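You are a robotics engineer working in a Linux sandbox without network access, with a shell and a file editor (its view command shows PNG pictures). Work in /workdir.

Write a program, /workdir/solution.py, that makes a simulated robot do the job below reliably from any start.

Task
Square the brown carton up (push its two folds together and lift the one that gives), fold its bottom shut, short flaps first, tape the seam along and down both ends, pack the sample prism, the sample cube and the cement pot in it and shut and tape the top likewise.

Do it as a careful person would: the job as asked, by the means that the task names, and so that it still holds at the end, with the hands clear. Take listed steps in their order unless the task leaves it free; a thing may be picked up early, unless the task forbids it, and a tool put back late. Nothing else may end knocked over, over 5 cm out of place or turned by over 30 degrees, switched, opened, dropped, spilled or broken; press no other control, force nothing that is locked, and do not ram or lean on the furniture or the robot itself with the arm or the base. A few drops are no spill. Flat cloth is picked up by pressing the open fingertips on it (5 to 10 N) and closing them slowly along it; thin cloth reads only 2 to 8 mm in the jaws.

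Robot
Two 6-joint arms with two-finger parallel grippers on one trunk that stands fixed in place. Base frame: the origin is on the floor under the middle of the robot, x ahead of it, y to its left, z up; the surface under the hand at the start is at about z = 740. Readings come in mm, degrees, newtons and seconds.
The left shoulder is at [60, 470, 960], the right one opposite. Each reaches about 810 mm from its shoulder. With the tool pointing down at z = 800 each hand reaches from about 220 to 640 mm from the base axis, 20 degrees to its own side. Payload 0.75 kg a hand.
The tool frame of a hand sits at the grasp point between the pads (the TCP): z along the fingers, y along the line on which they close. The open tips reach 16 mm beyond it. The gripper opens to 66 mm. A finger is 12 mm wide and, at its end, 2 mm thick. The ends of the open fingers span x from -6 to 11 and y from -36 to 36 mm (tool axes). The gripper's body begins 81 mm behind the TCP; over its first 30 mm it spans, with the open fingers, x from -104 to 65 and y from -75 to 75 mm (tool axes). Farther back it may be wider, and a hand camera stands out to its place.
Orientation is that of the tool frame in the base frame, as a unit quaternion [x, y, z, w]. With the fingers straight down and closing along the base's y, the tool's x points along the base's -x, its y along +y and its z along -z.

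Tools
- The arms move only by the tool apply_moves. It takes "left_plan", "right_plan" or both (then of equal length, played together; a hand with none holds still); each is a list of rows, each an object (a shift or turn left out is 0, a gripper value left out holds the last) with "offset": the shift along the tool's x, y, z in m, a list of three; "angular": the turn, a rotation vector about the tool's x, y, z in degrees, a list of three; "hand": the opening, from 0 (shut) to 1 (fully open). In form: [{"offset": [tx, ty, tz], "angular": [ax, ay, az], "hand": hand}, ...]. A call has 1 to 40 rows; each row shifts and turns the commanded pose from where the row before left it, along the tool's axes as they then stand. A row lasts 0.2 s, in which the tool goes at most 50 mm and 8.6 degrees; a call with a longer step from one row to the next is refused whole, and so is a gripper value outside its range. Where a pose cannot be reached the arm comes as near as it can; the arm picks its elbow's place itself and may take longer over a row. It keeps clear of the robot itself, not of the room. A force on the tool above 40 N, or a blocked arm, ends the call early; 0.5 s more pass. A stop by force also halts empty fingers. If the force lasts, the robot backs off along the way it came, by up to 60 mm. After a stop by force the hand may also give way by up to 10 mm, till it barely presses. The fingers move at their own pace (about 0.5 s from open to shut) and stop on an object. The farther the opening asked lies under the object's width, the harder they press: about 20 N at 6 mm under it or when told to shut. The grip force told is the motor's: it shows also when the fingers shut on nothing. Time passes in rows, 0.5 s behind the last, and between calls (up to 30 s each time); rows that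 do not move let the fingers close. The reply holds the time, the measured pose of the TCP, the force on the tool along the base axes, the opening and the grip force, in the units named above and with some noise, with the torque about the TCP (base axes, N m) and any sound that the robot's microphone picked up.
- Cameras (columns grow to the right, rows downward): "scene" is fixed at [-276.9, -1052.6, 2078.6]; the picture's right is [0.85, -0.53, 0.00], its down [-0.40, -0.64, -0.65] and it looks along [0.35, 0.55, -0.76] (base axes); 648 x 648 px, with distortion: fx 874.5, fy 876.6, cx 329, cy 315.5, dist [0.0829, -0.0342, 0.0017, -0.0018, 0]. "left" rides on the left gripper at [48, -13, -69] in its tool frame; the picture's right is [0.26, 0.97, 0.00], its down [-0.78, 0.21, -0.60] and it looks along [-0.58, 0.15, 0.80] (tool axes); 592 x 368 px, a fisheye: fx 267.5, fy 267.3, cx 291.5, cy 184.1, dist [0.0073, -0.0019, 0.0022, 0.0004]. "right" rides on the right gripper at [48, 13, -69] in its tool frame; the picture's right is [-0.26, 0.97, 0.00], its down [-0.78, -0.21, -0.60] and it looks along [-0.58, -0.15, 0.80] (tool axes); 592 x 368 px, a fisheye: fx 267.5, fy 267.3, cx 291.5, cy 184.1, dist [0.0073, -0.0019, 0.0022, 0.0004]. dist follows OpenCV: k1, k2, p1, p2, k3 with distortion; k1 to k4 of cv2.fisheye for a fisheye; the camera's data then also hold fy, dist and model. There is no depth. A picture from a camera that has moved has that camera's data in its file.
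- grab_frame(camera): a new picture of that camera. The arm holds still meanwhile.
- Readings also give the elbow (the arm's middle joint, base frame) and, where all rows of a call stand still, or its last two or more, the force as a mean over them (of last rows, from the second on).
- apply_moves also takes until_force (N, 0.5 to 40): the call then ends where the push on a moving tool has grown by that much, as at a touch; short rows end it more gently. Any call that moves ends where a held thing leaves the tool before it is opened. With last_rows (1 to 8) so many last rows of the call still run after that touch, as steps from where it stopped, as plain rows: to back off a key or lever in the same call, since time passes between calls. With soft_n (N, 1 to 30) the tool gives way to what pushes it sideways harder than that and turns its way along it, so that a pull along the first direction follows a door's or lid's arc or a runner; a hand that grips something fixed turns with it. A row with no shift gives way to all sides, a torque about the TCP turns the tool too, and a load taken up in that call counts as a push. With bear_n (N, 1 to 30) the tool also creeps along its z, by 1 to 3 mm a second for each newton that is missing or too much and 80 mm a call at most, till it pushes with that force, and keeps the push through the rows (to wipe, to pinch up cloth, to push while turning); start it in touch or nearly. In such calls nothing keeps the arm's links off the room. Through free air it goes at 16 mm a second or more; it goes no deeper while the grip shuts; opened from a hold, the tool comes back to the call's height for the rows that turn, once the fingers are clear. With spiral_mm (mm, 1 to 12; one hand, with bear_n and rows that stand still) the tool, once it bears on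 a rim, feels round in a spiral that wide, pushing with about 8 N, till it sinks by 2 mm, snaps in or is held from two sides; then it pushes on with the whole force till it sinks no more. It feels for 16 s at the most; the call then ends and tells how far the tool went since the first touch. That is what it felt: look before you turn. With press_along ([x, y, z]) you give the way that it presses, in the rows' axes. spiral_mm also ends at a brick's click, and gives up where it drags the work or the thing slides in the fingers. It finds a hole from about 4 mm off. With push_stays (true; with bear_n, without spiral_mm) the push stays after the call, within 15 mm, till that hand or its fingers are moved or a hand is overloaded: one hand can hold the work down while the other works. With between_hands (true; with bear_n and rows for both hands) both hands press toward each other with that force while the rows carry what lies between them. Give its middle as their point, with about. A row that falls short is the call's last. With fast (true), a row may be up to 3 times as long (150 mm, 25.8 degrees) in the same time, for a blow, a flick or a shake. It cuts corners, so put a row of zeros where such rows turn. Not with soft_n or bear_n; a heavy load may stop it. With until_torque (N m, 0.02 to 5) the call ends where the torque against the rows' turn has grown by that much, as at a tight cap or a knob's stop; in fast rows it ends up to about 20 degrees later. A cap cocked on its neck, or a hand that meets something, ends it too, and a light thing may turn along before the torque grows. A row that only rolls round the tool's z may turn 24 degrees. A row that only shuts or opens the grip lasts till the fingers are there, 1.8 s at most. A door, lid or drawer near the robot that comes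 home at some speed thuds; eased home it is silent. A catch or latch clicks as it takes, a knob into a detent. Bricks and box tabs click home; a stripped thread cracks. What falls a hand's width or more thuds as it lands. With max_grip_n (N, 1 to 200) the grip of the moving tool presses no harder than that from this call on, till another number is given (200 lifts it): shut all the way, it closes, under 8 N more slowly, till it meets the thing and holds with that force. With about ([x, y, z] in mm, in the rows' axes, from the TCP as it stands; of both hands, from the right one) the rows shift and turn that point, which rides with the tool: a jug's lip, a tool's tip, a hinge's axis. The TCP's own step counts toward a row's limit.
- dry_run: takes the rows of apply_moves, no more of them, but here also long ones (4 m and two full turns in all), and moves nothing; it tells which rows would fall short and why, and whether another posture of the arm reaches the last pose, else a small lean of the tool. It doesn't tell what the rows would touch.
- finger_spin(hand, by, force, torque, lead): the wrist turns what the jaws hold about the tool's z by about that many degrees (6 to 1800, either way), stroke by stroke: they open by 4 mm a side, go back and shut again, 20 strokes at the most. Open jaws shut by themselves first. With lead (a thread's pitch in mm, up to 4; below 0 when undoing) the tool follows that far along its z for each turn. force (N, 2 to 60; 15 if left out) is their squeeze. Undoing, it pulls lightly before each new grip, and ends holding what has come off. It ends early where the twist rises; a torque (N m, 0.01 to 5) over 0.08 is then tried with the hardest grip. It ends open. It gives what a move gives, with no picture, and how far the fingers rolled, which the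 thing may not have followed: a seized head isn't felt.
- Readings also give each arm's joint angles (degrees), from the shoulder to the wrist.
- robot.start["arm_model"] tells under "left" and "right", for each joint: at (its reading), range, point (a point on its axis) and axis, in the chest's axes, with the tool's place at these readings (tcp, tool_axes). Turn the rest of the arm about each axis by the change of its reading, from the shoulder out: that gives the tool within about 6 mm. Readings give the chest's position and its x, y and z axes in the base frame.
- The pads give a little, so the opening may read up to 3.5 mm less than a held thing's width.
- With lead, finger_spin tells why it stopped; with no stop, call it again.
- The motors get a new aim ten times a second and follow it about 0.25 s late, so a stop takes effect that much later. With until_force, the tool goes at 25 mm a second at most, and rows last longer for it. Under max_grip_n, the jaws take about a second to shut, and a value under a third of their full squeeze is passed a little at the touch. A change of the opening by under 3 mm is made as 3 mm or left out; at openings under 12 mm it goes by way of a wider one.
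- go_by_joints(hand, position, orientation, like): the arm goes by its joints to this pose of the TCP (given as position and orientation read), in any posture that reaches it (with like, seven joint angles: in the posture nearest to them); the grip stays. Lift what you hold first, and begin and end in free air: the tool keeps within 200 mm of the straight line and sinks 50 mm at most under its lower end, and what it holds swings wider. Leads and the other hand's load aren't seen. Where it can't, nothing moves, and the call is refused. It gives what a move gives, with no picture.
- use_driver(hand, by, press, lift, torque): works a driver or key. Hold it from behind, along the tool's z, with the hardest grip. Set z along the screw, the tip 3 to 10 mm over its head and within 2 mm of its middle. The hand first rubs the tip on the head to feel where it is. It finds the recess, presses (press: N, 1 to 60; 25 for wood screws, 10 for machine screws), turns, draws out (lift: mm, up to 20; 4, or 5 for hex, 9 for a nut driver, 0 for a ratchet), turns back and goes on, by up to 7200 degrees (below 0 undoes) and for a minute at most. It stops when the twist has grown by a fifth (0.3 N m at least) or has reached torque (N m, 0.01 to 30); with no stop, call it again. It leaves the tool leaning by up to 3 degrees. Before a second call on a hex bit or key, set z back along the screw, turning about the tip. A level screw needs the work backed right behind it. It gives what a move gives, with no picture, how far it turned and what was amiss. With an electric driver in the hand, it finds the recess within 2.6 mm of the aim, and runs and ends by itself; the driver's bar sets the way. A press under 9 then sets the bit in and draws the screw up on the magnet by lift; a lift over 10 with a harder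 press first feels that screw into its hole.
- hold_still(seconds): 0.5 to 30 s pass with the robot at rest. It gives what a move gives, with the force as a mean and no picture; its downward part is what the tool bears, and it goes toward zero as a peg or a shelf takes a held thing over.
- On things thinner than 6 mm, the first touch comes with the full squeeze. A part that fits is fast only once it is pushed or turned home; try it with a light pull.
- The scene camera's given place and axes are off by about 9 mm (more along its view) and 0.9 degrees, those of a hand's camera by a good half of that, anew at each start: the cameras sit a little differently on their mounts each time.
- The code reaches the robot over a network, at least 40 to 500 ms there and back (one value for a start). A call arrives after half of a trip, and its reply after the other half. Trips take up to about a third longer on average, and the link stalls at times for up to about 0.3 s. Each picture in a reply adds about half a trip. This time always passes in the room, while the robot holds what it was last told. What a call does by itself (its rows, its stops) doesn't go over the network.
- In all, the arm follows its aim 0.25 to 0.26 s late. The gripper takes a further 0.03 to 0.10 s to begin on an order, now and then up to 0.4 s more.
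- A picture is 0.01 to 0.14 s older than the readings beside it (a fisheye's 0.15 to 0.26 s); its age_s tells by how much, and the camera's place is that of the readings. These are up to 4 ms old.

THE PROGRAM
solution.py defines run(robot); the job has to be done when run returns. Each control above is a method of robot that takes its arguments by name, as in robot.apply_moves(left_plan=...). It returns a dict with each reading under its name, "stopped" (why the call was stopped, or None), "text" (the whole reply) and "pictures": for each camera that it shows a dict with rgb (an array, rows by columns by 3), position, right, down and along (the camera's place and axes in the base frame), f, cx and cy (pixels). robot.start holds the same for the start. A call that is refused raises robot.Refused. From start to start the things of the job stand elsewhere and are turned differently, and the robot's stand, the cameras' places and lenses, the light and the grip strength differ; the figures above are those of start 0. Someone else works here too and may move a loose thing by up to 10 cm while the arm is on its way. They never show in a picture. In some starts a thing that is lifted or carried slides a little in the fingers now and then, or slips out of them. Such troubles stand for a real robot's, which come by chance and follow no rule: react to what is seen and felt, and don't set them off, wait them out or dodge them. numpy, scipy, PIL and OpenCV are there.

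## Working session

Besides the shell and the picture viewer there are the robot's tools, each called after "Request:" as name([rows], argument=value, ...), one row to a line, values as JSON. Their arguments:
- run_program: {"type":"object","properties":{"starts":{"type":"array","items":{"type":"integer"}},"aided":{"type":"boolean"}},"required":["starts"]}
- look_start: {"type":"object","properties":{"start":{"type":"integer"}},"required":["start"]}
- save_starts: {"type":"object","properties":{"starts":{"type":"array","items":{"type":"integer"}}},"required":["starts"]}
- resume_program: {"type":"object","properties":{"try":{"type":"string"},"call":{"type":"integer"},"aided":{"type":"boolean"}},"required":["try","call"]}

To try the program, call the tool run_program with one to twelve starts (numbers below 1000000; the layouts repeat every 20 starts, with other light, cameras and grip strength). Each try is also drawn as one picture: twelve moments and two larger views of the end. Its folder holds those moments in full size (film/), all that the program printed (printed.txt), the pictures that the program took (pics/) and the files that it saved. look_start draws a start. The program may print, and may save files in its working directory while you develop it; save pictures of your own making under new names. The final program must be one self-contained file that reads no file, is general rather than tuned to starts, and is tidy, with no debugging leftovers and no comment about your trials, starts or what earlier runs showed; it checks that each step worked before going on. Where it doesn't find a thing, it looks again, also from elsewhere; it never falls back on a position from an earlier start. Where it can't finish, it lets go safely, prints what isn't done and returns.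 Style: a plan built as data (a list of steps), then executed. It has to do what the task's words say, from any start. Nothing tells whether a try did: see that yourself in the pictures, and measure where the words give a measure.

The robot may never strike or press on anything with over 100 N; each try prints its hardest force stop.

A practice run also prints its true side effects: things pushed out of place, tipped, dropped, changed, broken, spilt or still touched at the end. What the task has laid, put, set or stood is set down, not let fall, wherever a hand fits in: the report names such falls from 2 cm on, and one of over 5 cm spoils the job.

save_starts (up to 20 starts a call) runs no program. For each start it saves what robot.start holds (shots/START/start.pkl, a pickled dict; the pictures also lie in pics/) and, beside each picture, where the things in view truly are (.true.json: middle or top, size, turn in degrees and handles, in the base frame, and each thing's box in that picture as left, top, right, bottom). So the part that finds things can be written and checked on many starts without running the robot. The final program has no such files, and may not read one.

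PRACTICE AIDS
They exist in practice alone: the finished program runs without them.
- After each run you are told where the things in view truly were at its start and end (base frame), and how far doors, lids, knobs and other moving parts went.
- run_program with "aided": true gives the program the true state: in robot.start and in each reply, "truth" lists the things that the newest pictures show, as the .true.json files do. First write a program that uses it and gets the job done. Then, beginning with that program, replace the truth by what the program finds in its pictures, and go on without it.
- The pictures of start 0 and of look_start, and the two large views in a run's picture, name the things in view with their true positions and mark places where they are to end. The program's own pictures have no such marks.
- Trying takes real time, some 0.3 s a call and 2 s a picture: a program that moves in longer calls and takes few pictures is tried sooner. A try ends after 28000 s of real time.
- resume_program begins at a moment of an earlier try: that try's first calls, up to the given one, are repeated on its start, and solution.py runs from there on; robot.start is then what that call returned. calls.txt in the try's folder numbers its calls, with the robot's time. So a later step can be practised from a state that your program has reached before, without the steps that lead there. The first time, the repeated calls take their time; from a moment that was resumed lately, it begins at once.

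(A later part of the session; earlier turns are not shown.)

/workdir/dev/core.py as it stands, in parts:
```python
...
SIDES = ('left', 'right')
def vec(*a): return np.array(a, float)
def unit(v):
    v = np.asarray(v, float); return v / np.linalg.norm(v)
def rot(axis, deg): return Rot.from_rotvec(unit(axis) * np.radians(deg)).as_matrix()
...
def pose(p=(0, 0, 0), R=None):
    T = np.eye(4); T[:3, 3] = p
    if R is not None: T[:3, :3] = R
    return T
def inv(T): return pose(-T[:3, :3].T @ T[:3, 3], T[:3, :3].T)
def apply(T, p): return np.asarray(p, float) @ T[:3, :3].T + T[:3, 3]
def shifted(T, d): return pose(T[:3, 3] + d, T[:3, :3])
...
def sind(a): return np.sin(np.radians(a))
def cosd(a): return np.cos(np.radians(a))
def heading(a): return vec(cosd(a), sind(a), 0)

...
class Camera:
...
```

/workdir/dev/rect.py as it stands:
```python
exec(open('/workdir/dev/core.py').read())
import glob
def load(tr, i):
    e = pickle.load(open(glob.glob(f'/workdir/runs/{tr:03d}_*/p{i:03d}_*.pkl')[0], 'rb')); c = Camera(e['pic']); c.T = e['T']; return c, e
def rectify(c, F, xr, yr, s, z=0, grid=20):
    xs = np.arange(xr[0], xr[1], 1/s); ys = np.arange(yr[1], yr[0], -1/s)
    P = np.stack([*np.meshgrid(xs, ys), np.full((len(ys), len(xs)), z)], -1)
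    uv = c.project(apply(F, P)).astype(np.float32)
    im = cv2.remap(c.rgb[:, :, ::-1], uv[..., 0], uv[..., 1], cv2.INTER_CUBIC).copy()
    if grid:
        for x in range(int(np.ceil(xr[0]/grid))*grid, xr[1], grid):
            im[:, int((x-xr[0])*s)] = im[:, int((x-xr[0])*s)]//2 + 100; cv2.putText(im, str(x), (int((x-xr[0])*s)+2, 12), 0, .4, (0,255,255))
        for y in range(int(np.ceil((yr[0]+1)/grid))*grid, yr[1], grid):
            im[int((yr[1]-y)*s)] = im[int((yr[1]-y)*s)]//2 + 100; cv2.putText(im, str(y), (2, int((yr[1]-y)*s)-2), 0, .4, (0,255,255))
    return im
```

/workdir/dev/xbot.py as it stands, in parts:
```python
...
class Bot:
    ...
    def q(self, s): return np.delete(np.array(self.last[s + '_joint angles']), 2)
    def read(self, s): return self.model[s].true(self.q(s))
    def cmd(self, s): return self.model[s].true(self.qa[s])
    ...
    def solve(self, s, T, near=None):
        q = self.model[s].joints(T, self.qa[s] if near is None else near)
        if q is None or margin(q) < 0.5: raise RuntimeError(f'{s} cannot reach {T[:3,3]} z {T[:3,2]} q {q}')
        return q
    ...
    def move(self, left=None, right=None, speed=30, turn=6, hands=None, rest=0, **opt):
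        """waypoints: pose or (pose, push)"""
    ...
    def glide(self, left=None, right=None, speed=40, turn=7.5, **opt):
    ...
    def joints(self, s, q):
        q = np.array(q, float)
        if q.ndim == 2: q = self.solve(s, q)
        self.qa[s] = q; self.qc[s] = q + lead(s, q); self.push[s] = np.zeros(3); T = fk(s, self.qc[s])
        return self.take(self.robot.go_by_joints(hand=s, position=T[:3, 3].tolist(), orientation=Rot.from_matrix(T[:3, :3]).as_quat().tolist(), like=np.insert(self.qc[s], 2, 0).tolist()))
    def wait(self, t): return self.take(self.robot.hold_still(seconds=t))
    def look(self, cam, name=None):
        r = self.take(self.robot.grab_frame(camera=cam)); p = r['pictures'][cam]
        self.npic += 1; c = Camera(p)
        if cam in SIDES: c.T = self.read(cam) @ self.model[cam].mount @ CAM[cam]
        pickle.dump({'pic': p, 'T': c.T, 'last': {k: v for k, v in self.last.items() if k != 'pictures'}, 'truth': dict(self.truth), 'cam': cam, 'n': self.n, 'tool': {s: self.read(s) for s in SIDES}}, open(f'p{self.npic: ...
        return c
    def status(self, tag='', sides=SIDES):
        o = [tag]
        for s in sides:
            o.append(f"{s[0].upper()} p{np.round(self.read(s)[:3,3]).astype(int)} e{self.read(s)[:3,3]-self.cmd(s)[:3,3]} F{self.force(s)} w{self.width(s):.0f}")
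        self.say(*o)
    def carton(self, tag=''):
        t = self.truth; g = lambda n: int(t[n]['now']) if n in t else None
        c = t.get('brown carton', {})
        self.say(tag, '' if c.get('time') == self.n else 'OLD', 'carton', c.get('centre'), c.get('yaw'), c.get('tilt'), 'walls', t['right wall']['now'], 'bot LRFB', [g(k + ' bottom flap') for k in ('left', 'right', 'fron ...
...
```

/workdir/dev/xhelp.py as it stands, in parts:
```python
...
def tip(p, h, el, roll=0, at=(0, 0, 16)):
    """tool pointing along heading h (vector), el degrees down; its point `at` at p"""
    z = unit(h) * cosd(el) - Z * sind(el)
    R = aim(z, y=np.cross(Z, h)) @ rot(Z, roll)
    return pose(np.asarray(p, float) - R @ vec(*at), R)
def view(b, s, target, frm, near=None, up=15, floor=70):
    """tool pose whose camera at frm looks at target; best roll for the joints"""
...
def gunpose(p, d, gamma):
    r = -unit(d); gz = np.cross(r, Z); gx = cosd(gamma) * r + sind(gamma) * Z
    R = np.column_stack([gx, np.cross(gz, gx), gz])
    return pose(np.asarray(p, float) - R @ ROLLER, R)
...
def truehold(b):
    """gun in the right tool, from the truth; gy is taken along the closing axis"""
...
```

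View /workdir/tmp/s.png

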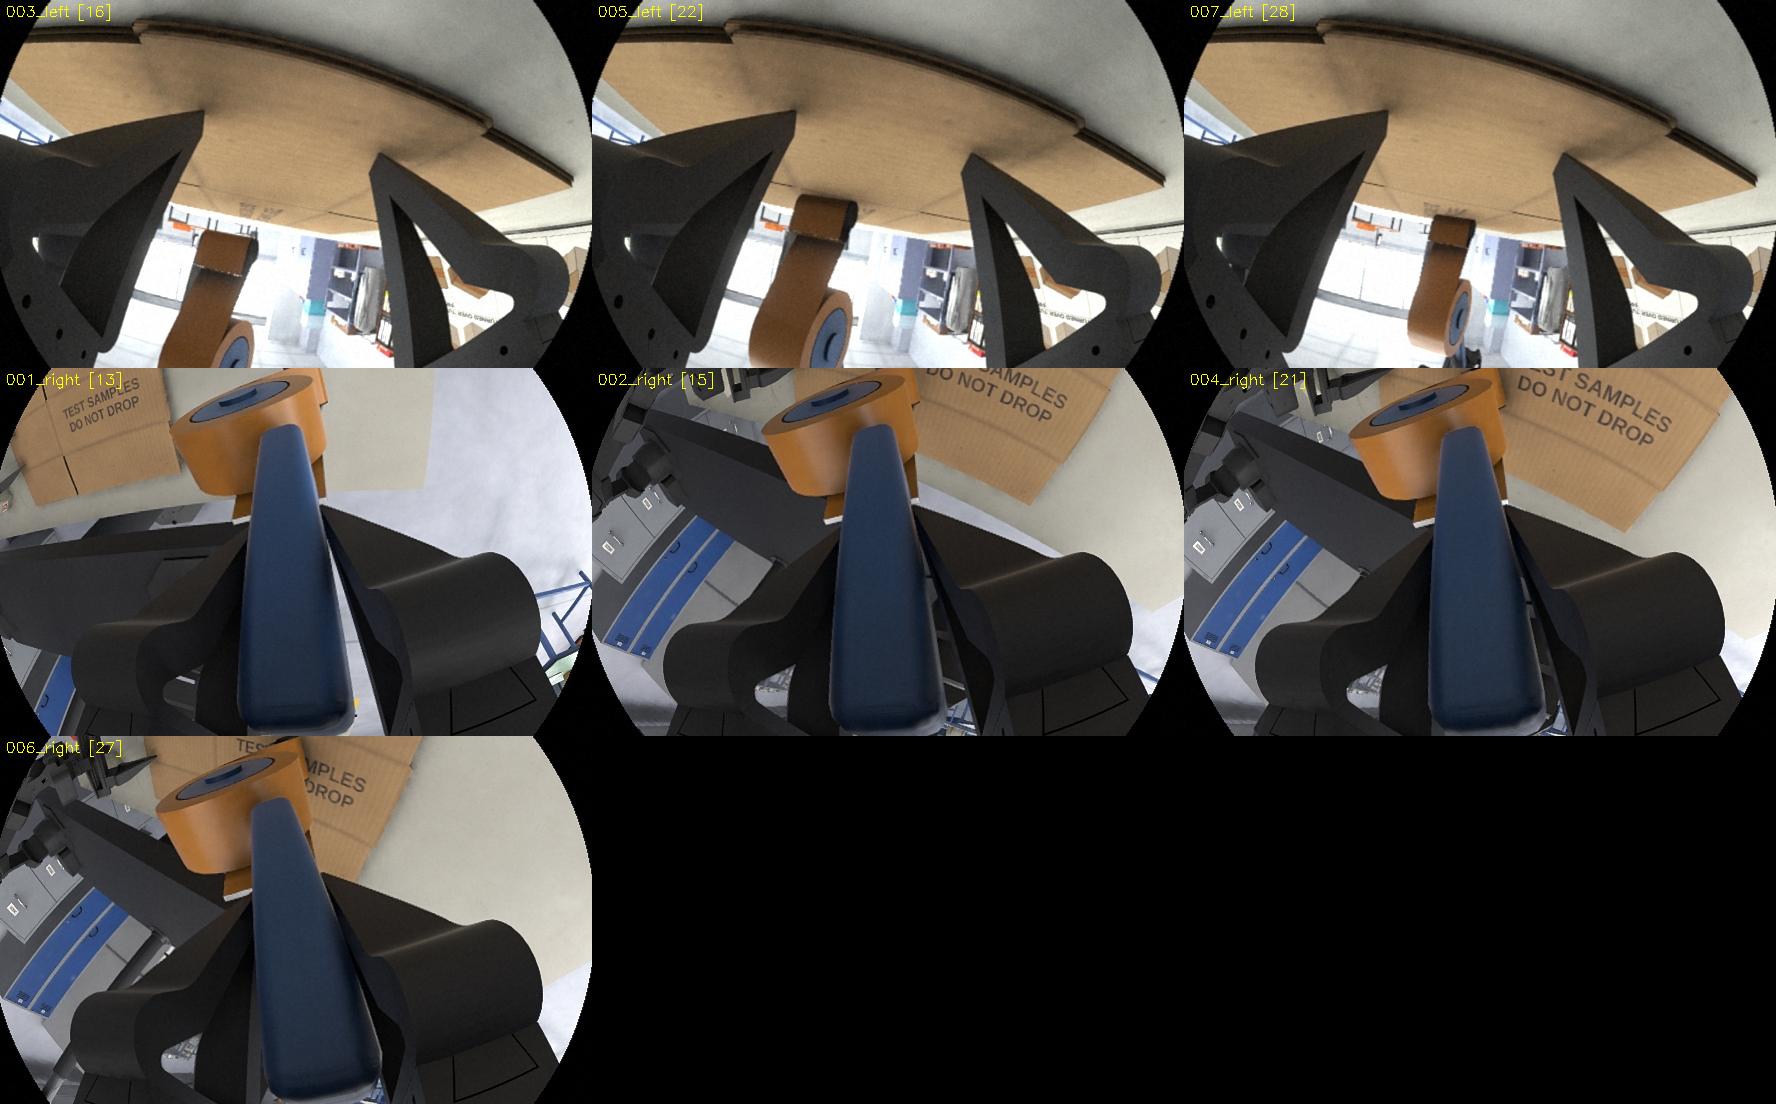

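```bash
cd /workdir; python3 dev/show.py 20 8 @150,200,600,600 x1.6; cp tmp/s.png tmp/s1.png; python3 dev/show.py 20 3 5 7 @170,170,350,310 x4 c3;  python3 -c "
import cv2,numpy as np
a=cv2.imread('/workdir/tmp/s1.png');b=cv2.imread('/workdir/tmp/s.png'); b=cv2.resize(b,None,fx=.55,fy=.55); c=np.zeros((a.shape[0],a.shape[1]+b.shape[1],3),np.uint8); c[:,:a.shape[1]]=a; c[:b.shape[0],a.shape[1]:]=b; cv2.imwrite('/workdir/tmp/s.png',c)"; python3 - <<'E'
import pickle
l=pickle.load(open('/workdir/runs/020_start14/log.pkl','rb'))
print(l[-4]['r']['text'][-900:])
print([k for k in l[-1]['truth']])
E
```

```text
clock: 48.9
left_position: [390.2, -85.9, 759.5]
left_orientation: [0.694, 0.64, -0.218, 0.247]
left_force: [-1.3, 1.9, 13.9]
left_mean force: [-1.52, 2.92, 13.98]
left_moment: [0.04, 0.2, -0.18]
left_width: 65.8
left_gripper_force: 0.0
left_joint angles: [52.8, 57.5, 0.0, 63.7, 41.9, 33.3, -72.4]
left_elbow: [232.1, 242.8, 1071.0]
right_position: [469.1, -447.5, 973.8]
right_orientation: [0.934, 0.249, -0.165, -0.198]
right_force: [-5.5, 0.7, 2.5]
right_mean force: [-5.52, 1.17, 2.91]
right_moment: [0.61, 0.16, -0.03]
right_width: 22.4
right_gripper_force: 32.8
right_joint angles: [-4.1, 28.5, 0.0, 70.7, 15.6, 106.4, 147.0]
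right_elbow: [255.0, -483.9, 1195.0]
right joints allow a turn about the tool's z of: [20.0, -320.0]
chest position: [-0.2, 0.2, 960.0]
chest axes: [[1.0, 0.0, 0.0003], [0.0, 1.0, -0.0002], [-0.0003, 0.0002, 1.0]]
['brown carton', 'sample prism', 'inside', 'sample cube', 'cement pot', 'back wall', 'right wall', 'back top flap', 'back bottom flap', 'right top flap', 'right bottom flap', 'left wall', 'front top flap', 'front bottom flap', 'left top flap', 'left bottom flap', 'blue tape gun']
```

View /workdir/tmp/s.png

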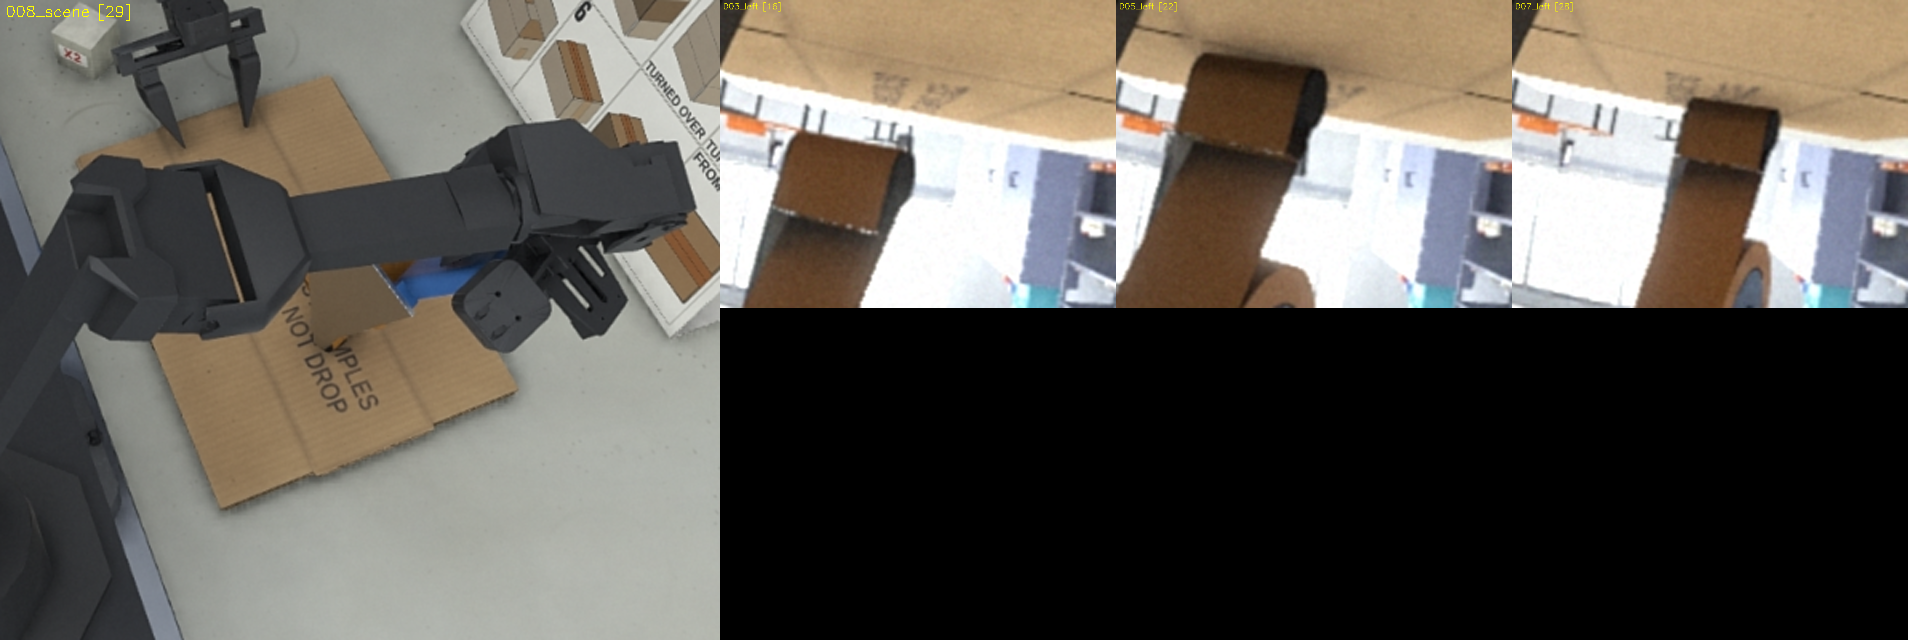

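```bash
cd /workdir; cat > dev/x12.py <<'E'
START = 14
def main(b):
    d = heading(-65)
    W = lambda p, g: gunpose(p, d, g) @ inv(b.mem['hold'])
    b.move(left=shifted(b.cmd('left'), 100*Z)); b.glide(left=view(b, 'left', vec(400, -260, 750), vec(330, 0, 960), up=10)); b.look('left')
    for p, g, f in (((400, -250, 765), -90, 15), ((400, -140, 761), -90, 10), ((300, -270, 765), -90, 10), ((400, -260, 765), -125, 5), ((400, -260, 765), -25, 4)):
        p = vec(*p)
        b.move(right=W(p + 40*Z, g), speed=20, turn=4, rest=2); truehold(b)
        b.move(right=[W(p, g), (W(p, g), -f*Z)], speed=8, rest=3); truehold(b)
        b.move(right=(W(p + 60*d, g), -f*Z), speed=8, rest=3); truehold(b); b.carton()
        b.move(right=W(p + 60*d + 40*Z, g), speed=8, rest=2); b.look('left')
E
dev/go x12.py 20 13
```

```text
runs/020_start14 call 13
Traceback (most recent call last):
  File "<string>", line 254, in run
  File "<string>", line 304, in main
  File "<string>", line 215, in move
  File "<string>", line 168, in solve
RuntimeError: right cannot reach [ 356.2 -410.3 1056.8] z [-0.1 -0.  -1. ] q [ 14.6  -5.3  97.5  -6.6  95.3 175. ]
```

```bash
cd /workdir; cat > dev/x12.py <<'E'
START = 14
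def main(b):
    d = heading(180)
    W = lambda p, g: gunpose(p, d, g) @ inv(b.mem['hold'])
    b.move(left=shifted(b.cmd('left'), 100*Z)); b.glide(left=view(b, 'left', vec(400, -260, 750), vec(430, 30, 960), up=10)); b.look('left')
    b.glide(right=b.solve('right', W((430, -300, 830), -90), vec(0, 0, 90, 0, 90, -70)))
    for p, g, f in (((440, -330, 765), -90, 15), ((440, -170, 763), -90, 10), ((340, -270, 765), -90, 10), ((400, -260, 765), -125, 5), ((500, -390, 765), -25, 4)):
        p = vec(*p)
        b.move(right=W(p + 40*Z, g), speed=20, turn=4, rest=2); truehold(b)
        b.move(right=[W(p, g), (W(p, g), -f*Z)], speed=8, rest=3); truehold(b)
        b.move(right=(W(p + 60*d, g), -f*Z), speed=8, rest=3); truehold(b); b.carton()
        b.move(right=W(p + 60*d + 40*Z, g), speed=8, rest=2); b.look('left')
E
dev/go x12.py 20 13
```

```text
runs/020_start14 call 13
Traceback (most recent call last):
  File "<string>", line 254, in run
  File "<string>", line 305, in main
  File "<string>", line 215, in move
  File "<string>", line 168, in solve
RuntimeError: right cannot reach [ 494.9 -260.9 1000.5] z [-0.4  0.  -0.9] q None
```

```bash
cd /workdir; sed -i 's/((400, -260, 765), -125, 5)/((300, -400, 765), -125, 5)/' dev/x12.py; dev/go x12.py 20 13
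```

```text
runs/020_start14 call 13
```

Request:
resume_program(try="runs/020_start14", call=13, aided=true)

```text
start 14: the program ran to its end; ended at 82 s after 24 calls; force stops 0; side effects: sp gun is still touched; picture: runs/021_start14/film.png
truly, at the start (base frame, mm): brown carton middle [400.0, -165.0, 742.0], turned -90.0 degrees; sample prism middle [536.0, 168.0, 760.0], turned -50.0 degrees; brown carton inside top [350.0, -165.0, 828.0], turned -90.0 degrees; sample cube middle [318.0, 72.0, 765.0], turned -53.0 degrees; cement pot middle [417.0, 162.0, 763.0], turned 175.0 degrees; brown carton back wall middle [400.0, -335.0, 752.0], turned to 178.0 degrees (shut 90.0, open 0.0); brown carton right wall middle [400.0, -370.0, 745.0], turned to 2.0 degrees (shut 90.0, open 0.0); brown carton back top flap middle [499.0, -335.0, 752.0], turned to 0.0 degrees (shut 90.0, open 0.0); brown carton back bottom flap middle [301.0, -335.0, 752.0], turned to 0.0 degrees (shut 90.0, open 0.0); brown carton right top flap middle [495.0, -370.0, 745.0], turned to -0.0 degrees (shut 90.0, open 0.0); brown carton right bottom flap middle [305.0, -370.0, 745.0], turned to -0.0 degrees (shut 90.0, open 0.0); brown carton left wall middle [400.0, -130.0, 749.0], turned to 2.0 degrees (shut 90.0, open 0.0); brown carton front top flap middle [499.0, -165.0, 742.0], turned to 0.0 degrees (shut 90.0, open 0.0); brown carton front bottom flap middle [301.0, -165.0, 742.0], turned to 0.0 degrees (shut 90.0, open 0.0); brown carton left top flap middle [495.0, -130.0, 749.0], turned to 0.0 degrees (shut 90.0, open 0.0); brown carton left bottom flap middle [305.0, -130.0, 749.0], turned to 0.0 degrees (shut 90.0, open 0.0)
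truly, at the end (base frame, mm): brown carton middle [402.0, -167.0, 742.0], turned -89.0 degrees; sample prism middle [536.0, 168.0, 760.0], turned -50.0 degrees; brown carton inside top [352.0, -168.0, 828.0], turned -89.0 degrees; sample cube middle [318.0, 72.0, 765.0], turned -53.0 degrees; cement pot middle [417.0, 162.0, 763.0], turned 175.0 degrees; blue tape gun middle [361.0, -402.0, 879.0], turned -179.0 degrees; brown carton left wall middle [401.0, -132.0, 749.0], turned to 2.0 degrees (shut 90.0, open 0.0); brown carton left top flap middle [496.0, -130.0, 749.0], turned to 0.0 degrees (shut 90.0, open 0.0); brown carton left bottom flap middle [306.0, -134.0, 749.0], turned to 0.0 degrees (shut 90.0, open 0.0); brown carton front top flap middle [500.0, -165.0, 742.0], turned to 0.1 degrees (shut 90.0, open 0.0); brown carton right wall middle [406.0, -372.0, 745.0], turned to 2.0 degrees (shut 90.0, open 0.0); brown carton back wall middle [405.0, -337.0, 752.0], turned to 178.0 degrees (shut 90.0, open 0.0); brown carton front bottom flap middle [303.0, -169.0, 742.0], turned to 0.1 degrees (shut 90.0, open 0.0); brown carton right top flap middle [501.0, -370.0, 745.0], turned to 0.1 degrees (shut 90.0, open 0.0); brown carton right bottom flap middle [311.0, -374.0, 745.0], turned to 0.0 degrees (shut 90.0, open 0.0); brown carton back top flap middle [504.0, -335.0, 752.0], turned to 0.0 degrees (shut 90.0, open 0.0)
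truly, parts that move: brown carton back wall turns from 90 (shut) to 0 (open) degrees: 178 at the start, 178 to 178 on the way, 178 at the end; brown carton right wall turns from 90 (shut) to 0 (open) degrees: 2 at the start, 2 to 2 on the way, 2 at the end; brown carton back top flap turns from 90 (shut) to 0 (open) degrees: 0 at the start, 0 to 0 on the way, 0 at the end; brown carton back bottom flap turns from 90 (shut) to 0 (open) degrees: 0 at the start, 0 to 0.5 on the way, 0.4 at the end; brown carton right top flap turns from 90 (shut) to 0 (open) degrees: -0 at the start, -0 to 0.1 on the way, 0.1 at the end; brown carton right bottom flap turns from 90 (shut) to 0 (open) degrees: -0 at the start, -0.1 to 0.1 on the way, 0 at the end; brown carton left wall turns from 90 (shut) to 0 (open) degrees: 2 at the start, 2 to 2 on the way, 2 at the end; brown carton front top flap turns from 90 (shut) to 0 (open) degrees: 0 at the start, 0 to 0.1 on the way, 0.1 at the end
Traceback (most recent call last):
  File "solution.py", line 254, in run
    try: main(b)
         ~~~~^^^
  File "solution.py", line 305, in main
    b.move(right=W(p + 40*Z, g), speed=20, turn=4, rest=2); truehold(b)
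    ~~~~~~^^^^^^^^^^^^^^^^^^^^^^^^^^^^^^^^^^^^^^^^^^^^^^^^
  File "solution.py", line 216, in move
    if np.abs(q - Q[s][-1]).max() > 30: raise RuntimeError(f'{s} jump {Q[s][-1]} {q}')
                                        ^^^^^^^^^^^^^^^^^^^^^^^^^^^^^^^^^^^^^^^^^^^^^^
RuntimeError: right jump [ 22.6 -35.7 159.8 -38.4   8.9 -43.6] [ 25.2 -36.7 163.1 -92.1   8.3  10.7]
```

```bash
cd /workdir; dev/lg | cut -c1-130; python3 dev/show.py 21 left right c3
```

```text
[18] hold: handle at [ 2.4 -2.1  7.5] pivot 10.5 in plane -0.6 roller [ 440.9 -325.   805.1] F [ 0.3  0.5 -2.6] 
[19] hold: handle at [ 2.7 -1.8  6.9] pivot 11.2 in plane -1.1 roller [ 439.6 -331.8  763.2] F [ 2.9 -0.1 17.4] 
[20] hold: handle at [ 2.9 -1.4  6.6] pivot 10.2 in plane -1.7 roller [ 377.2 -329.2  762.7] F [ 4.7 -0.4 17.4] 
[20]   carton [402.0, -167.0, 746.0] -89.0 2 walls 2.0 bot LRFB [0, 0, 0, 0] top [0, 0, 0, 0]
[23] hold: handle at [ 3.5 -1.5  6.8] pivot 9.9 in plane -1.8 roller [ 436.4 -171.3  798.6] F [-5.9 -3.9 -6.8] 
[24] hold: handle at [ 2.8 -1.3  6.5] pivot 11.3 in plane -2.2 roller [ 439.5 -173.2  761.2] F [ 1.8  1.1 13.6] 
[25] hold: handle at [ 3.  -1.3  6.9] pivot 12.4 in plane -2.6 roller [ 380.7 -176.   761.5] F [ 4.8  2.7 14.4] 
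[25]   carton [402.0, -167.0, 742.0] -89.0 0 walls 2.0 bot LRFB [0, 0, 0, 0] top [0, 0, 0, 0]
[28] hold: handle at [ 3.2 -2.4  6.9] pivot 12.8 in plane -2.0 roller [ 340.4 -273.9  798. ] F [ 5.   2.6 -3.1] 
[29] hold: handle at [ 2.8 -1.7  6.8] pivot 12.4 in plane -1.9 roller [ 338.6 -269.5  763.5] F [ 3.7  1.2 12.2] 
[30] hold: handle at [ 3.8 -1.5  6.3] pivot 12.1 in plane -1.7 roller [ 278.2 -271.1  762.7] F [3.8 1.8 9.7] 
[30]   carton [402.0, -167.0, 742.0] -89.0 0 walls 2.0 bot LRFB [0, 0, 0, 0] top [0, 0, 0, 0]
[33] hold: handle at [ 2.4 -1.9  5.1] pivot 12.0 in plane -0.4 roller [ 303.7 -400.   801. ] F [-6.6 -0.5 -5.6] 
[34] hold: handle at [ 2.3 -2.3  5.1] pivot 12.6 in plane -0.7 roller [ 300.4 -402.6  761.5] F [-1.1 -0.  -2. ] 
[35] hold: handle at [ 2.6 -3.   4.9] pivot 12.0 in plane -0.9 roller [ 236.3 -401.6  757.7] F [ 6.4  0.5 -4.5] 
[35]   carton [402.0, -167.0, 745.0] -89.0 2 walls 2.0 bot LRFB [0, 0, 0, 0] top [0, 0, 0, 0]
[37] Traceback (most recent call last):
  File "solution.py", line 254, in run
    try: main(b)
         ~~~~^^^
  File "solution.py", line 305, in main
    b.move(right=W(p + 40*Z, g), speed=20, turn=4, rest=2); truehold(b)
    ~~~~~~^^^^^^^^^^^^^^^^^^^^^^^^^^^^^^^^^^^^^^^^^^^^^^^^
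  File "solution.py", line 216, in move
    if np.abs(q - Q[s][-1]).max() > 30: raise RuntimeError(f'{s} jump {Q[s][-1]} {q}')
                                        ^^^^^^^^^^^^^^^^^^^^^^^^^^^^^^^^^^^^^^^^^^^^^^
RuntimeError: right jump [ 22.6 -35.7 159.8 -38.4   8.9 -43.6] [ 25.2 -36.7 163.1 -92.1   8.3  10.7]
```

View /workdir/tmp/s.png

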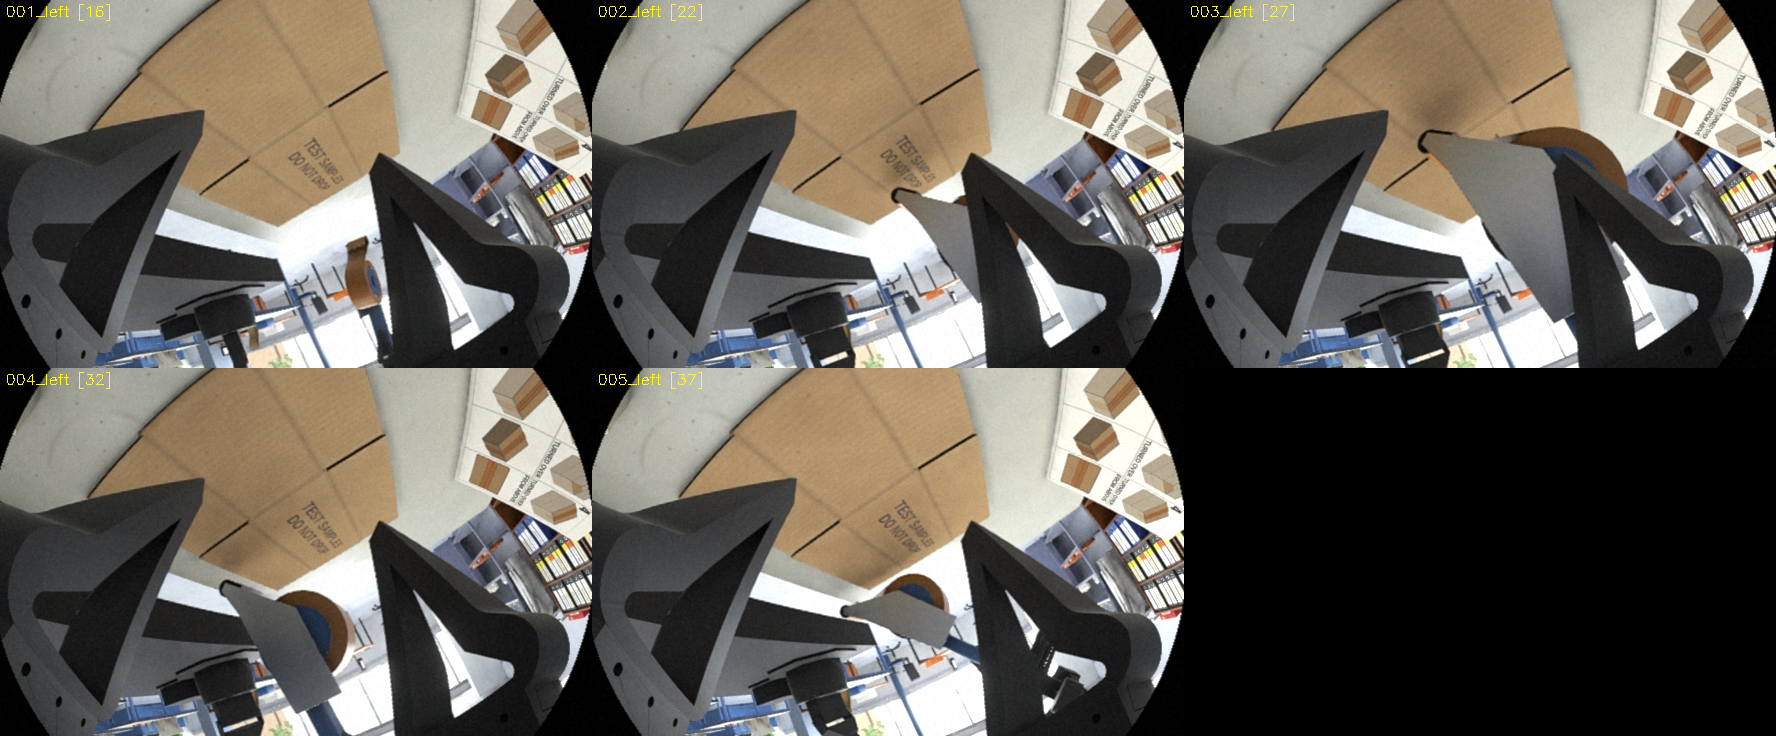

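```bash
cd /workdir
cat > tmp/a.py <<'E'
exec(open('/workdir/dev/rect.py').read())
ims=[]
for S in range(20):
    st=pickle.load(open(f'/workdir/shots/{S}/start.pkl','rb')); c=Camera(st['pictures']['scene'])
    im=rectify(c,pose((0,0,740),rot(Z,-90)),(-650,850),(0,1000),0.32,grid=0)
    for g in range(-600,850,200): im[:,int((g+650)*.32)]=(0,255,255) if g==0 else (200,200,200)
    for g in range(200,1000,200): im[int((1000-g)*.32)]=200
    cv2.putText(im,str(S),(5,15),0,.5,(0,0,255),2); ims.append(im)
cv2.imwrite('/workdir/tmp/s.png',np.vstack([np.hstack(ims[i:i+4]) for i in range(0,20,4)]))
E
python3 tmp/a.py
```

```text
(no output)
```

View /workdir/tmp/s.png

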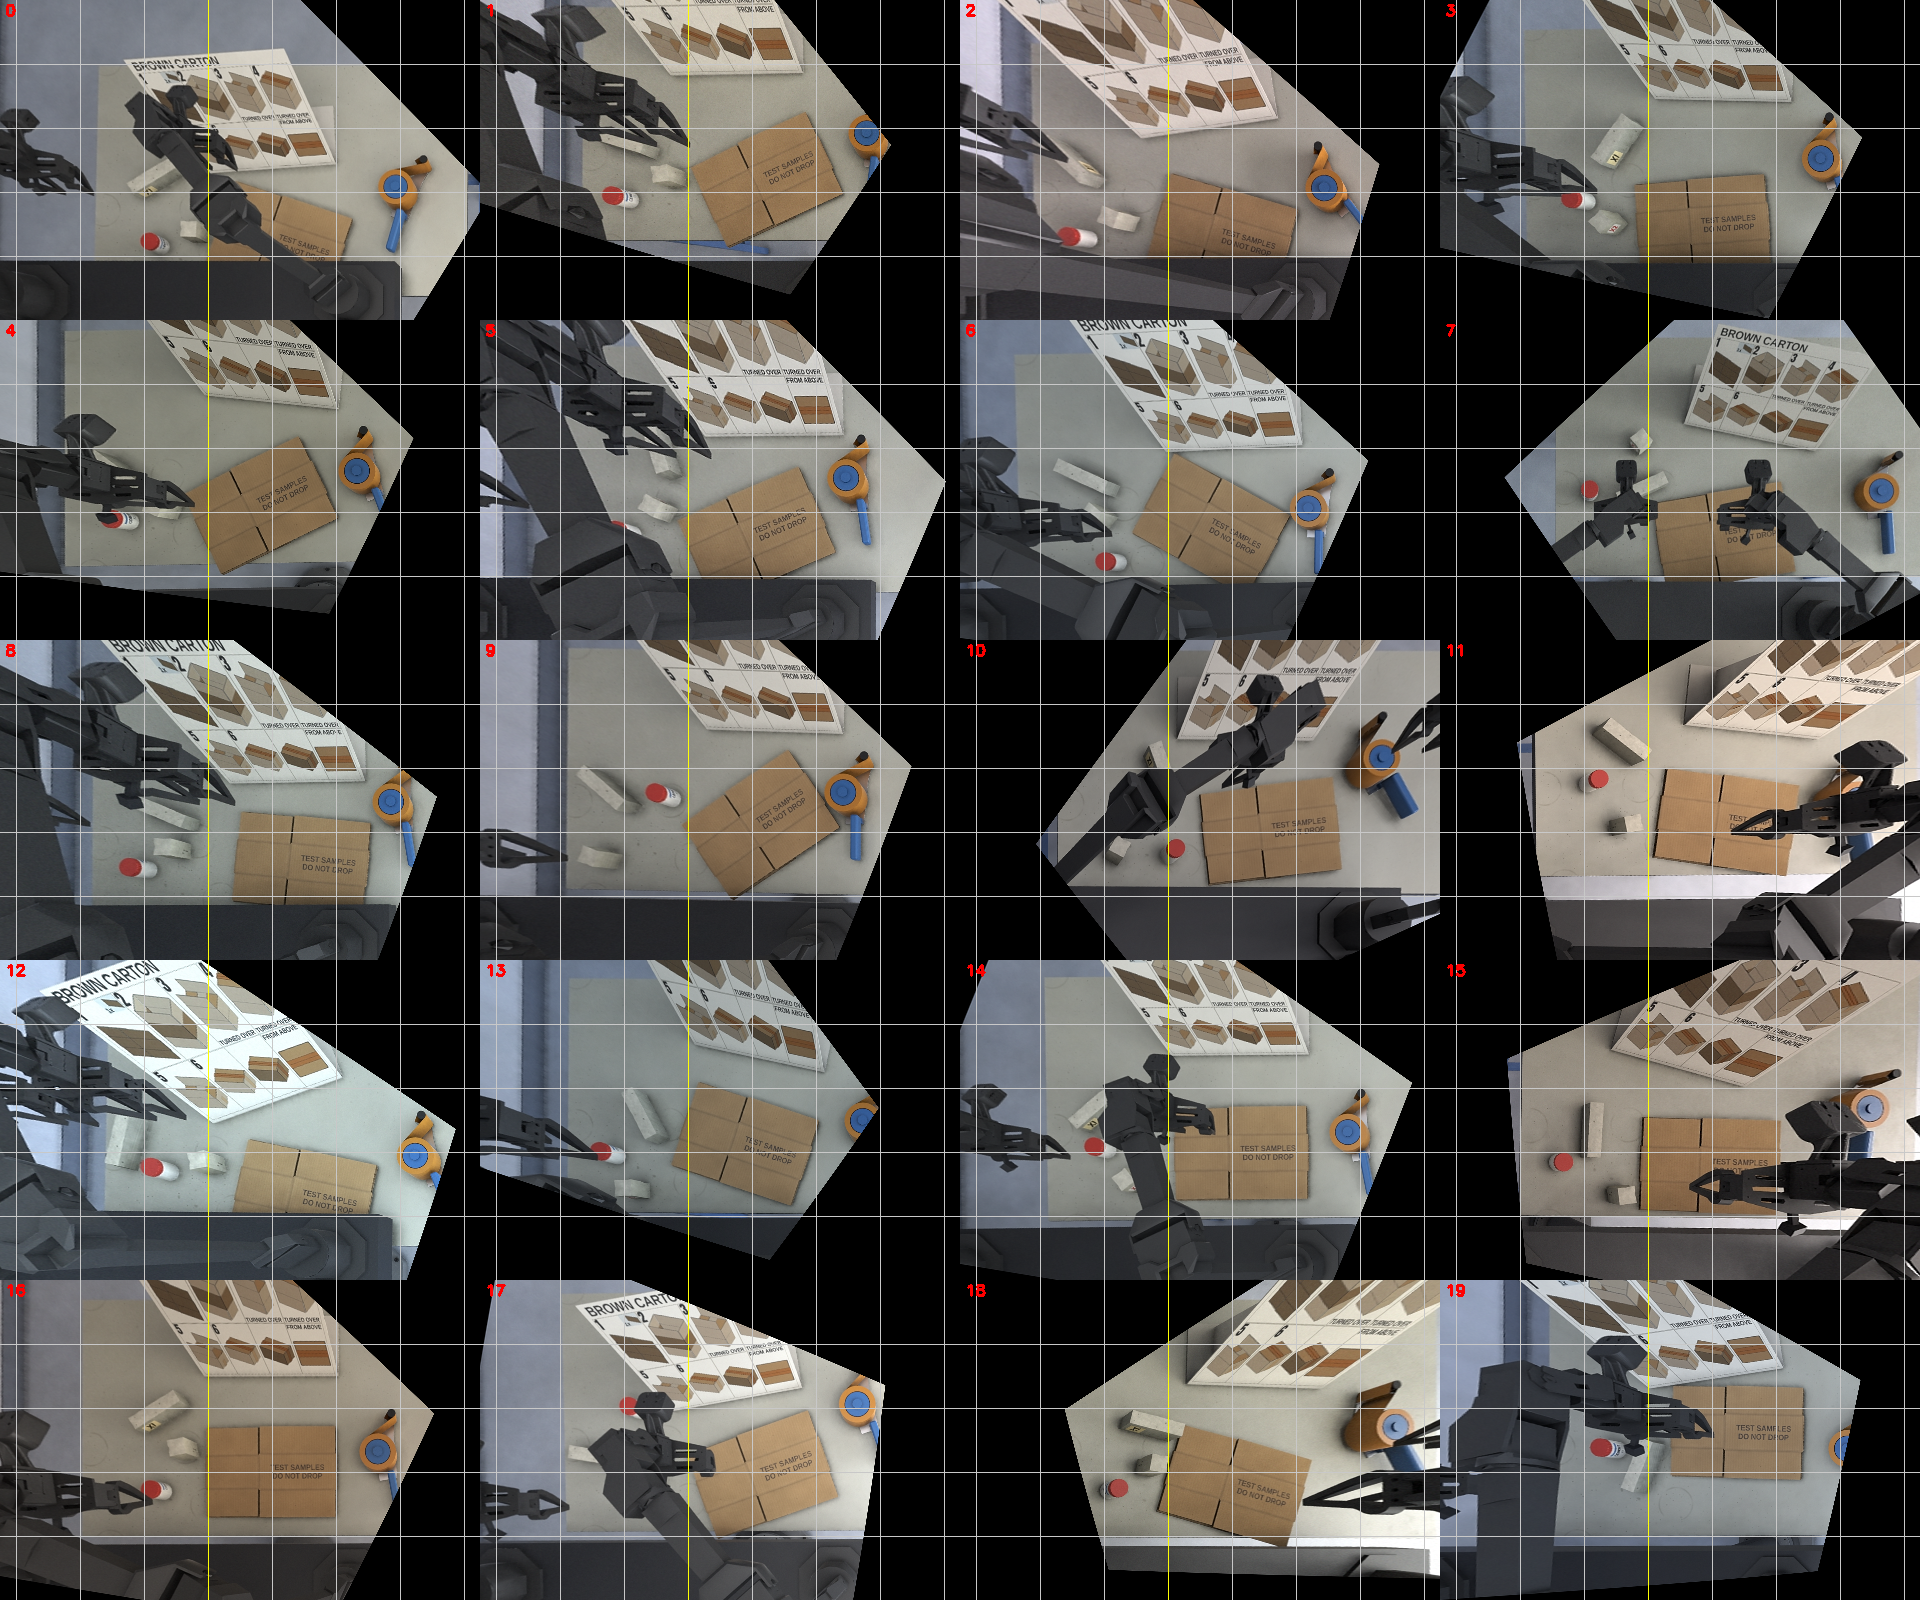

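```bash
cd /workdir
cat > dev/x13.py <<'E'
START = 14
def main(b):
    C = pose((400, -165, 740), rot(Z, -90)); u = C[:3, 0]
    P = lambda a, z, v=0: apply(C, (a, v, z))
    L = lambda a, z, el=50: tip(P(a, z), u, el, roll=-90, at=(2.5, 0, 16)); R = lambda a, z, el=50: tip(P(a, z), -u, el, roll=-90, at=(2.5, 0, 16))
    b.look('scene')
    S = 40
    arc = lambda th, r=170: vec(122 + S + r*cosd(th), 3.8 + r*sind(th))
    b.move(left=(L(-122, 3), 2*u), rest=1)
    b.move(left=(L(-122 + S, 3), 3*u), right=(R(*arc(80)), -2*u - Z), speed=8, rest=1); b.carton()
    b.move(right=(R(*arc(90), 55), -u - 4*Z), rest=1, speed=8); b.carton()
    b.move(left=[L(-140 + S, 20), L(-160, 100), L(-260, 200)], speed=20); b.carton()
    for th in range(100, 151, 10):
        b.move(right=(R(*arc(th), 55 + (th - 90) / 4), -u - 3*Z), rest=1, speed=8); b.status(f'th{th}', ['right']); b.carton()
    for th in range(140, 69, -10):
        b.move(right=R(*arc(th, 174), 55 + (th - 90) / 4), rest=1, speed=8); b.status(f'back th{th}', ['right']); b.carton()
    b.move(right=shifted(b.cmd('right'), 60*Z + 30*u)); b.wait(5); b.look('scene'); b.carton()
E
dev/go x13.py 13 22
```

```text
runs/013_start14 call 22
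Traceback (most recent call last):
  File "<string>", line 254, in run
  File "<string>", line 310, in main
  File "<string>", line 215, in move
  File "<string>", line 168, in solve
RuntimeError: right cannot reach [ 397.5 -284.2  919.2] z [ 0.   0.5 -0.9] q [ 16.3   8.2 114.   30.9  56.9 174.6]
```

Request:
resume_program(try="runs/013_start14", call=22, aided=true)

```text
start 14: the program ran to its end; ended at 43 s after 6 calls; force stops 0; side effects: sp carton right is still touched; sp carton back is still touched; picture: runs/022_start14/film.png
truly, at the start (base frame, mm): brown carton middle [400.0, -165.0, 742.0], turned -90.0 degrees; sample prism middle [536.0, 168.0, 760.0], turned -50.0 degrees; brown carton inside top [350.0, -165.0, 828.0], turned -90.0 degrees; sample cube middle [318.0, 72.0, 765.0], turned -53.0 degrees; cement pot middle [417.0, 162.0, 763.0], turned 175.0 degrees; brown carton back wall middle [400.0, -335.0, 752.0], turned to 178.0 degrees (shut 90.0, open 0.0); brown carton right wall middle [400.0, -370.0, 745.0], turned to 2.0 degrees (shut 90.0, open 0.0); brown carton back top flap middle [499.0, -335.0, 752.0], turned to 0.0 degrees (shut 90.0, open 0.0); brown carton back bottom flap middle [301.0, -335.0, 752.0], turned to 0.0 degrees (shut 90.0, open 0.0); brown carton right top flap middle [495.0, -370.0, 745.0], turned to -0.0 degrees (shut 90.0, open 0.0); brown carton right bottom flap middle [305.0, -370.0, 745.0], turned to -0.0 degrees (shut 90.0, open 0.0); brown carton left wall middle [400.0, -130.0, 749.0], turned to 2.0 degrees (shut 90.0, open 0.0); brown carton front top flap middle [499.0, -165.0, 742.0], turned to 0.0 degrees (shut 90.0, open 0.0); brown carton front bottom flap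 middle [301.0, -165.0, 742.0], turned to 0.0 degrees (shut 90.0, open 0.0); brown carton left top flap middle [495.0, -130.0, 749.0], turned to 0.0 degrees (shut 90.0, open 0.0); brown carton left bottom flap middle [305.0, -130.0, 749.0], turned to 0.0 degrees (shut 90.0, open 0.0)
truly, at the end (base frame, mm): brown carton middle [406.0, -197.0, 742.0], turned -92.0 degrees; sample prism middle [536.0, 168.0, 760.0], turned -50.0 degrees; brown carton inside top [356.0, -196.0, 828.0], turned -92.0 degrees; sample cube middle [318.0, 72.0, 765.0], turned -53.0 degrees; cement pot middle [417.0, 162.0, 763.0], turned 175.0 degrees; brown carton right wall middle [402.0, -309.0, 828.0], turned to 96.9 degrees (shut 90.0, open 0.0); brown carton back wall middle [407.0, -177.0, 914.0], turned to 83.1 degrees (shut 90.0, open 0.0); brown carton right bottom flap middle [307.0, -305.0, 828.0], turned to -0.0 degrees (shut 90.0, open 0.0); brown carton right top flap middle [497.0, -312.0, 828.0], turned to -0.0 degrees (shut 90.0, open 0.0); brown carton back bottom flap middle [308.0, -173.0, 914.0], turned to 0.0 degrees (shut 90.0, open 0.0); brown carton back top flap middle [506.0, -180.0, 914.0], turned to 0.0 degrees (shut 90.0, open 0.0); brown carton left wall middle [411.0, -65.0, 828.0], turned to 96.9 degrees (shut 90.0, open 0.0); brown carton left bottom flap middle [316.0, -62.0, 828.0], turned to 0.0 degrees (shut 90.0, open 0.0); brown carton left top flap middle [506.0, -69.0, 828.0], turned to 0.0 degrees (shut 90.0, open 0.0); brown carton front bottom flap middle [307.0, -194.0, 742.0], turned to 0.1 degrees (shut 90.0, open 0.0); brown carton front top flap middle [505.0, -201.0, 742.0], turned to 0.1 degrees (shut 90.0, open 0.0)
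truly, parts that move: brown carton back wall turns from 90 (shut) to 0 (open) degrees: 178 at the start, 83.1 to 178 on the way, 83.1 at the end; brown carton right wall turns from 90 (shut) to 0 (open) degrees: 2 at the start, 2 to 96.9 on the way, 96.9 at the end; brown carton back top flap turns from 90 (shut) to 0 (open) degrees: 0 at the start, 0 to 0 on the way, 0 at the end; brown carton back bottom flap turns from 90 (shut) to 0 (open) degrees: 0 at the start, 0 to 0 on the way, 0 at the end; brown carton right top flap turns from 90 (shut) to 0 (open) degrees: -0 at the start, -0 to -0 on the way, -0 at the end; brown carton right bottom flap turns from 90 (shut) to 0 (open) degrees: -0 at the start, -0 to -0 on the way, -0 at the end; brown carton left wall turns from 90 (shut) to 0 (open) degrees: 2 at the start, 2 to 96.9 on the way, 96.9 at the end; brown carton front top flap turns from 90 (shut) to 0 (open) degrees: 0 at the start, 0 to 0.1 on the way, 0.1 at the end
peed=8); b.status(f'th{th}', ['right']); b.carton()
    ~~~~~~^^^^^^^^^^^^^^^^^^^^^^^^^^^^^^^^^^^^^^^^^^^^^^^^^^^^^^^^^^^^^^^^^^^^
  File "solution.py", line 215, in move
    q = self.solve(s, blend(cur[s][0], nx[s][0], t), Q[s][-1])
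  File "solution.py", line 168, in solve
    if q is None or margin(q) < 0.5: raise RuntimeError(f'{s} cannot reach {T[:3,3]} z {T[:3,2]} q {q}')
                                     ^^^^^^^^^^^^^^^^^^^^^^^^^^^^^^^^^^^^^^^^^^^^^^^^^^^^^^^^^^^^^^^^^^^
RuntimeError: right cannot reach [ 397.5 -284.2  919.2] z [ 0.   0.5 -0.9] q [ 16.3   8.2 114.   30.9  56.9 174.6]
```

```bash
cd /workdir; dev/lg | sed 's/ bot LRFB.*//' | cut -c1-100
```

```text
[25]   carton [406.0, -197.0, 743.0] -92.0 0 walls 78.0
[26]   carton [406.0, -197.0, 743.0] -92.0 0 walls 87.2
[27]   carton [406.0, -197.0, 742.0] -92.0 0 walls 86.8
[28] th100 R p[ 400 -307  928] e[ 2.  -0.7  3.3] F[ 0.9 -0.4  7.2] w0
[28]   carton [406.0, -197.0, 742.0] -92.0 0 walls 96.9
[28] Traceback (most recent call last):
  File "solution.py", line 254, in run
    try: main(b)
         ~~~~^^^
  File "solution.py", line 310, in main
    b.move(right=(R(*arc(th), 55 + (th - 90) / 4), -u - 3*Z), rest=1, speed=8); b.status(f'th{th}', 
    ~~~~~~^^^^^^^^^^^^^^^^^^^^^^^^^^^^^^^^^^^^^^^^^^^^^^^^^^^^^^^^^^^^^^^^^^^^
  File "solution.py", line 215, in move
    q = self.solve(s, blend(cur[s][0], nx[s][0], t), Q[s][-1])
  File "solution.py", line 168, in solve
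    if q is None or margin(q) < 0.5: raise RuntimeError(f'{s} cannot reach {T[:3,3]} z {T[:3,2]} q {
                                     ^^^^^^^^^^^^^^^^^^^^^^^^^^^^^^^^^^^^^^^^^^^^^^^^^^^^^^^^^^^^^^^
RuntimeError: right cannot reach [ 397.5 -284.2  919.2] z [ 0.   0.5 -0.9] q [ 16.3   8.2 114.   30.
```

```bash
cd /workdir; cat > dev/x13.py <<'E'
START = 14
def main(b):
    C = pose((400, -165, 740), rot(Z, -90)); u = C[:3, 0]
    P = lambda a, z, v=0: apply(C, (a, v, z))
    L = lambda a, z, el=50: tip(P(a, z), u, el, roll=-90, at=(2.5, 0, 16)); R = lambda a, z, el=70: tip(P(a, z), -u, el, roll=90, at=(2.5, 0, 16))
    for s in SIDES: b.joints(s, b.q(s) + vec(0, -5, 0, 0, 0, 0))
    b.look('scene')
    b.glide(left=L(-150, 120), right=R(320, 120), hands={'left': 0, 'right': 0})
    b.move(left=L(-150, 15), right=R(320, 20), rest=2)
    b.move(left=L(-140, 2), right=R(310, 9), rest=2)
    b.move(left=(L(-122, 1), 2*u), right=(R(292, 9.5), -2*u), rest=2, speed=8)
    b.move(left=(L(-122, 0), 2*u-6*Z), rest=1, speed=8); b.status('anchor')
    arc = lambda th, r=170: vec(122 + r*cosd(th), 3.8 + r*sind(th))
    for part in (((2, 15), (5, 15), (10, 14)), ((15, 12), (20, 10), (30, 8), (40, 6)), ((50, 5), (60, 4), (70, 3), (78, 3))):
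        Ls, Rs = [], []
        for th, f in part:
            c = arc(th); d = unit(c - (-120, 4)); Ls.append((L(-122, 0), f*d[0]*u - 6*Z)); Rs.append((R(*c, 70 - th*0.1), -f * (d[0]*u + d[1]*Z)))
        b.move(left=Ls, right=Rs, speed=8); b.status(); b.carton()
    b.move(right=(R(*arc(88), 62), -u - 6*Z), rest=1, speed=8); b.carton()
    b.move(left=[L(-140, 20), L(-160, 100), L(-260, 200)], speed=20); b.carton()
    for th in range(100, 151, 10):
        b.move(right=(R(*arc(th), 62 + (th - 90) / 5), -u - 3*Z), rest=1, speed=8); b.status(f'th{th}', ['right']); b.carton()
    for th in range(140, 69, -10):
        b.move(right=R(*arc(th, 174), 62 + (th - 90) / 5), rest=1, speed=8); b.carton(f'back th{th}')
    b.move(right=shifted(b.cmd('right'), 60*Z + 30*u)); b.wait(5); b.look('scene'); b.carton()
E
dev/go x13.py
```

```text
(no output)
```

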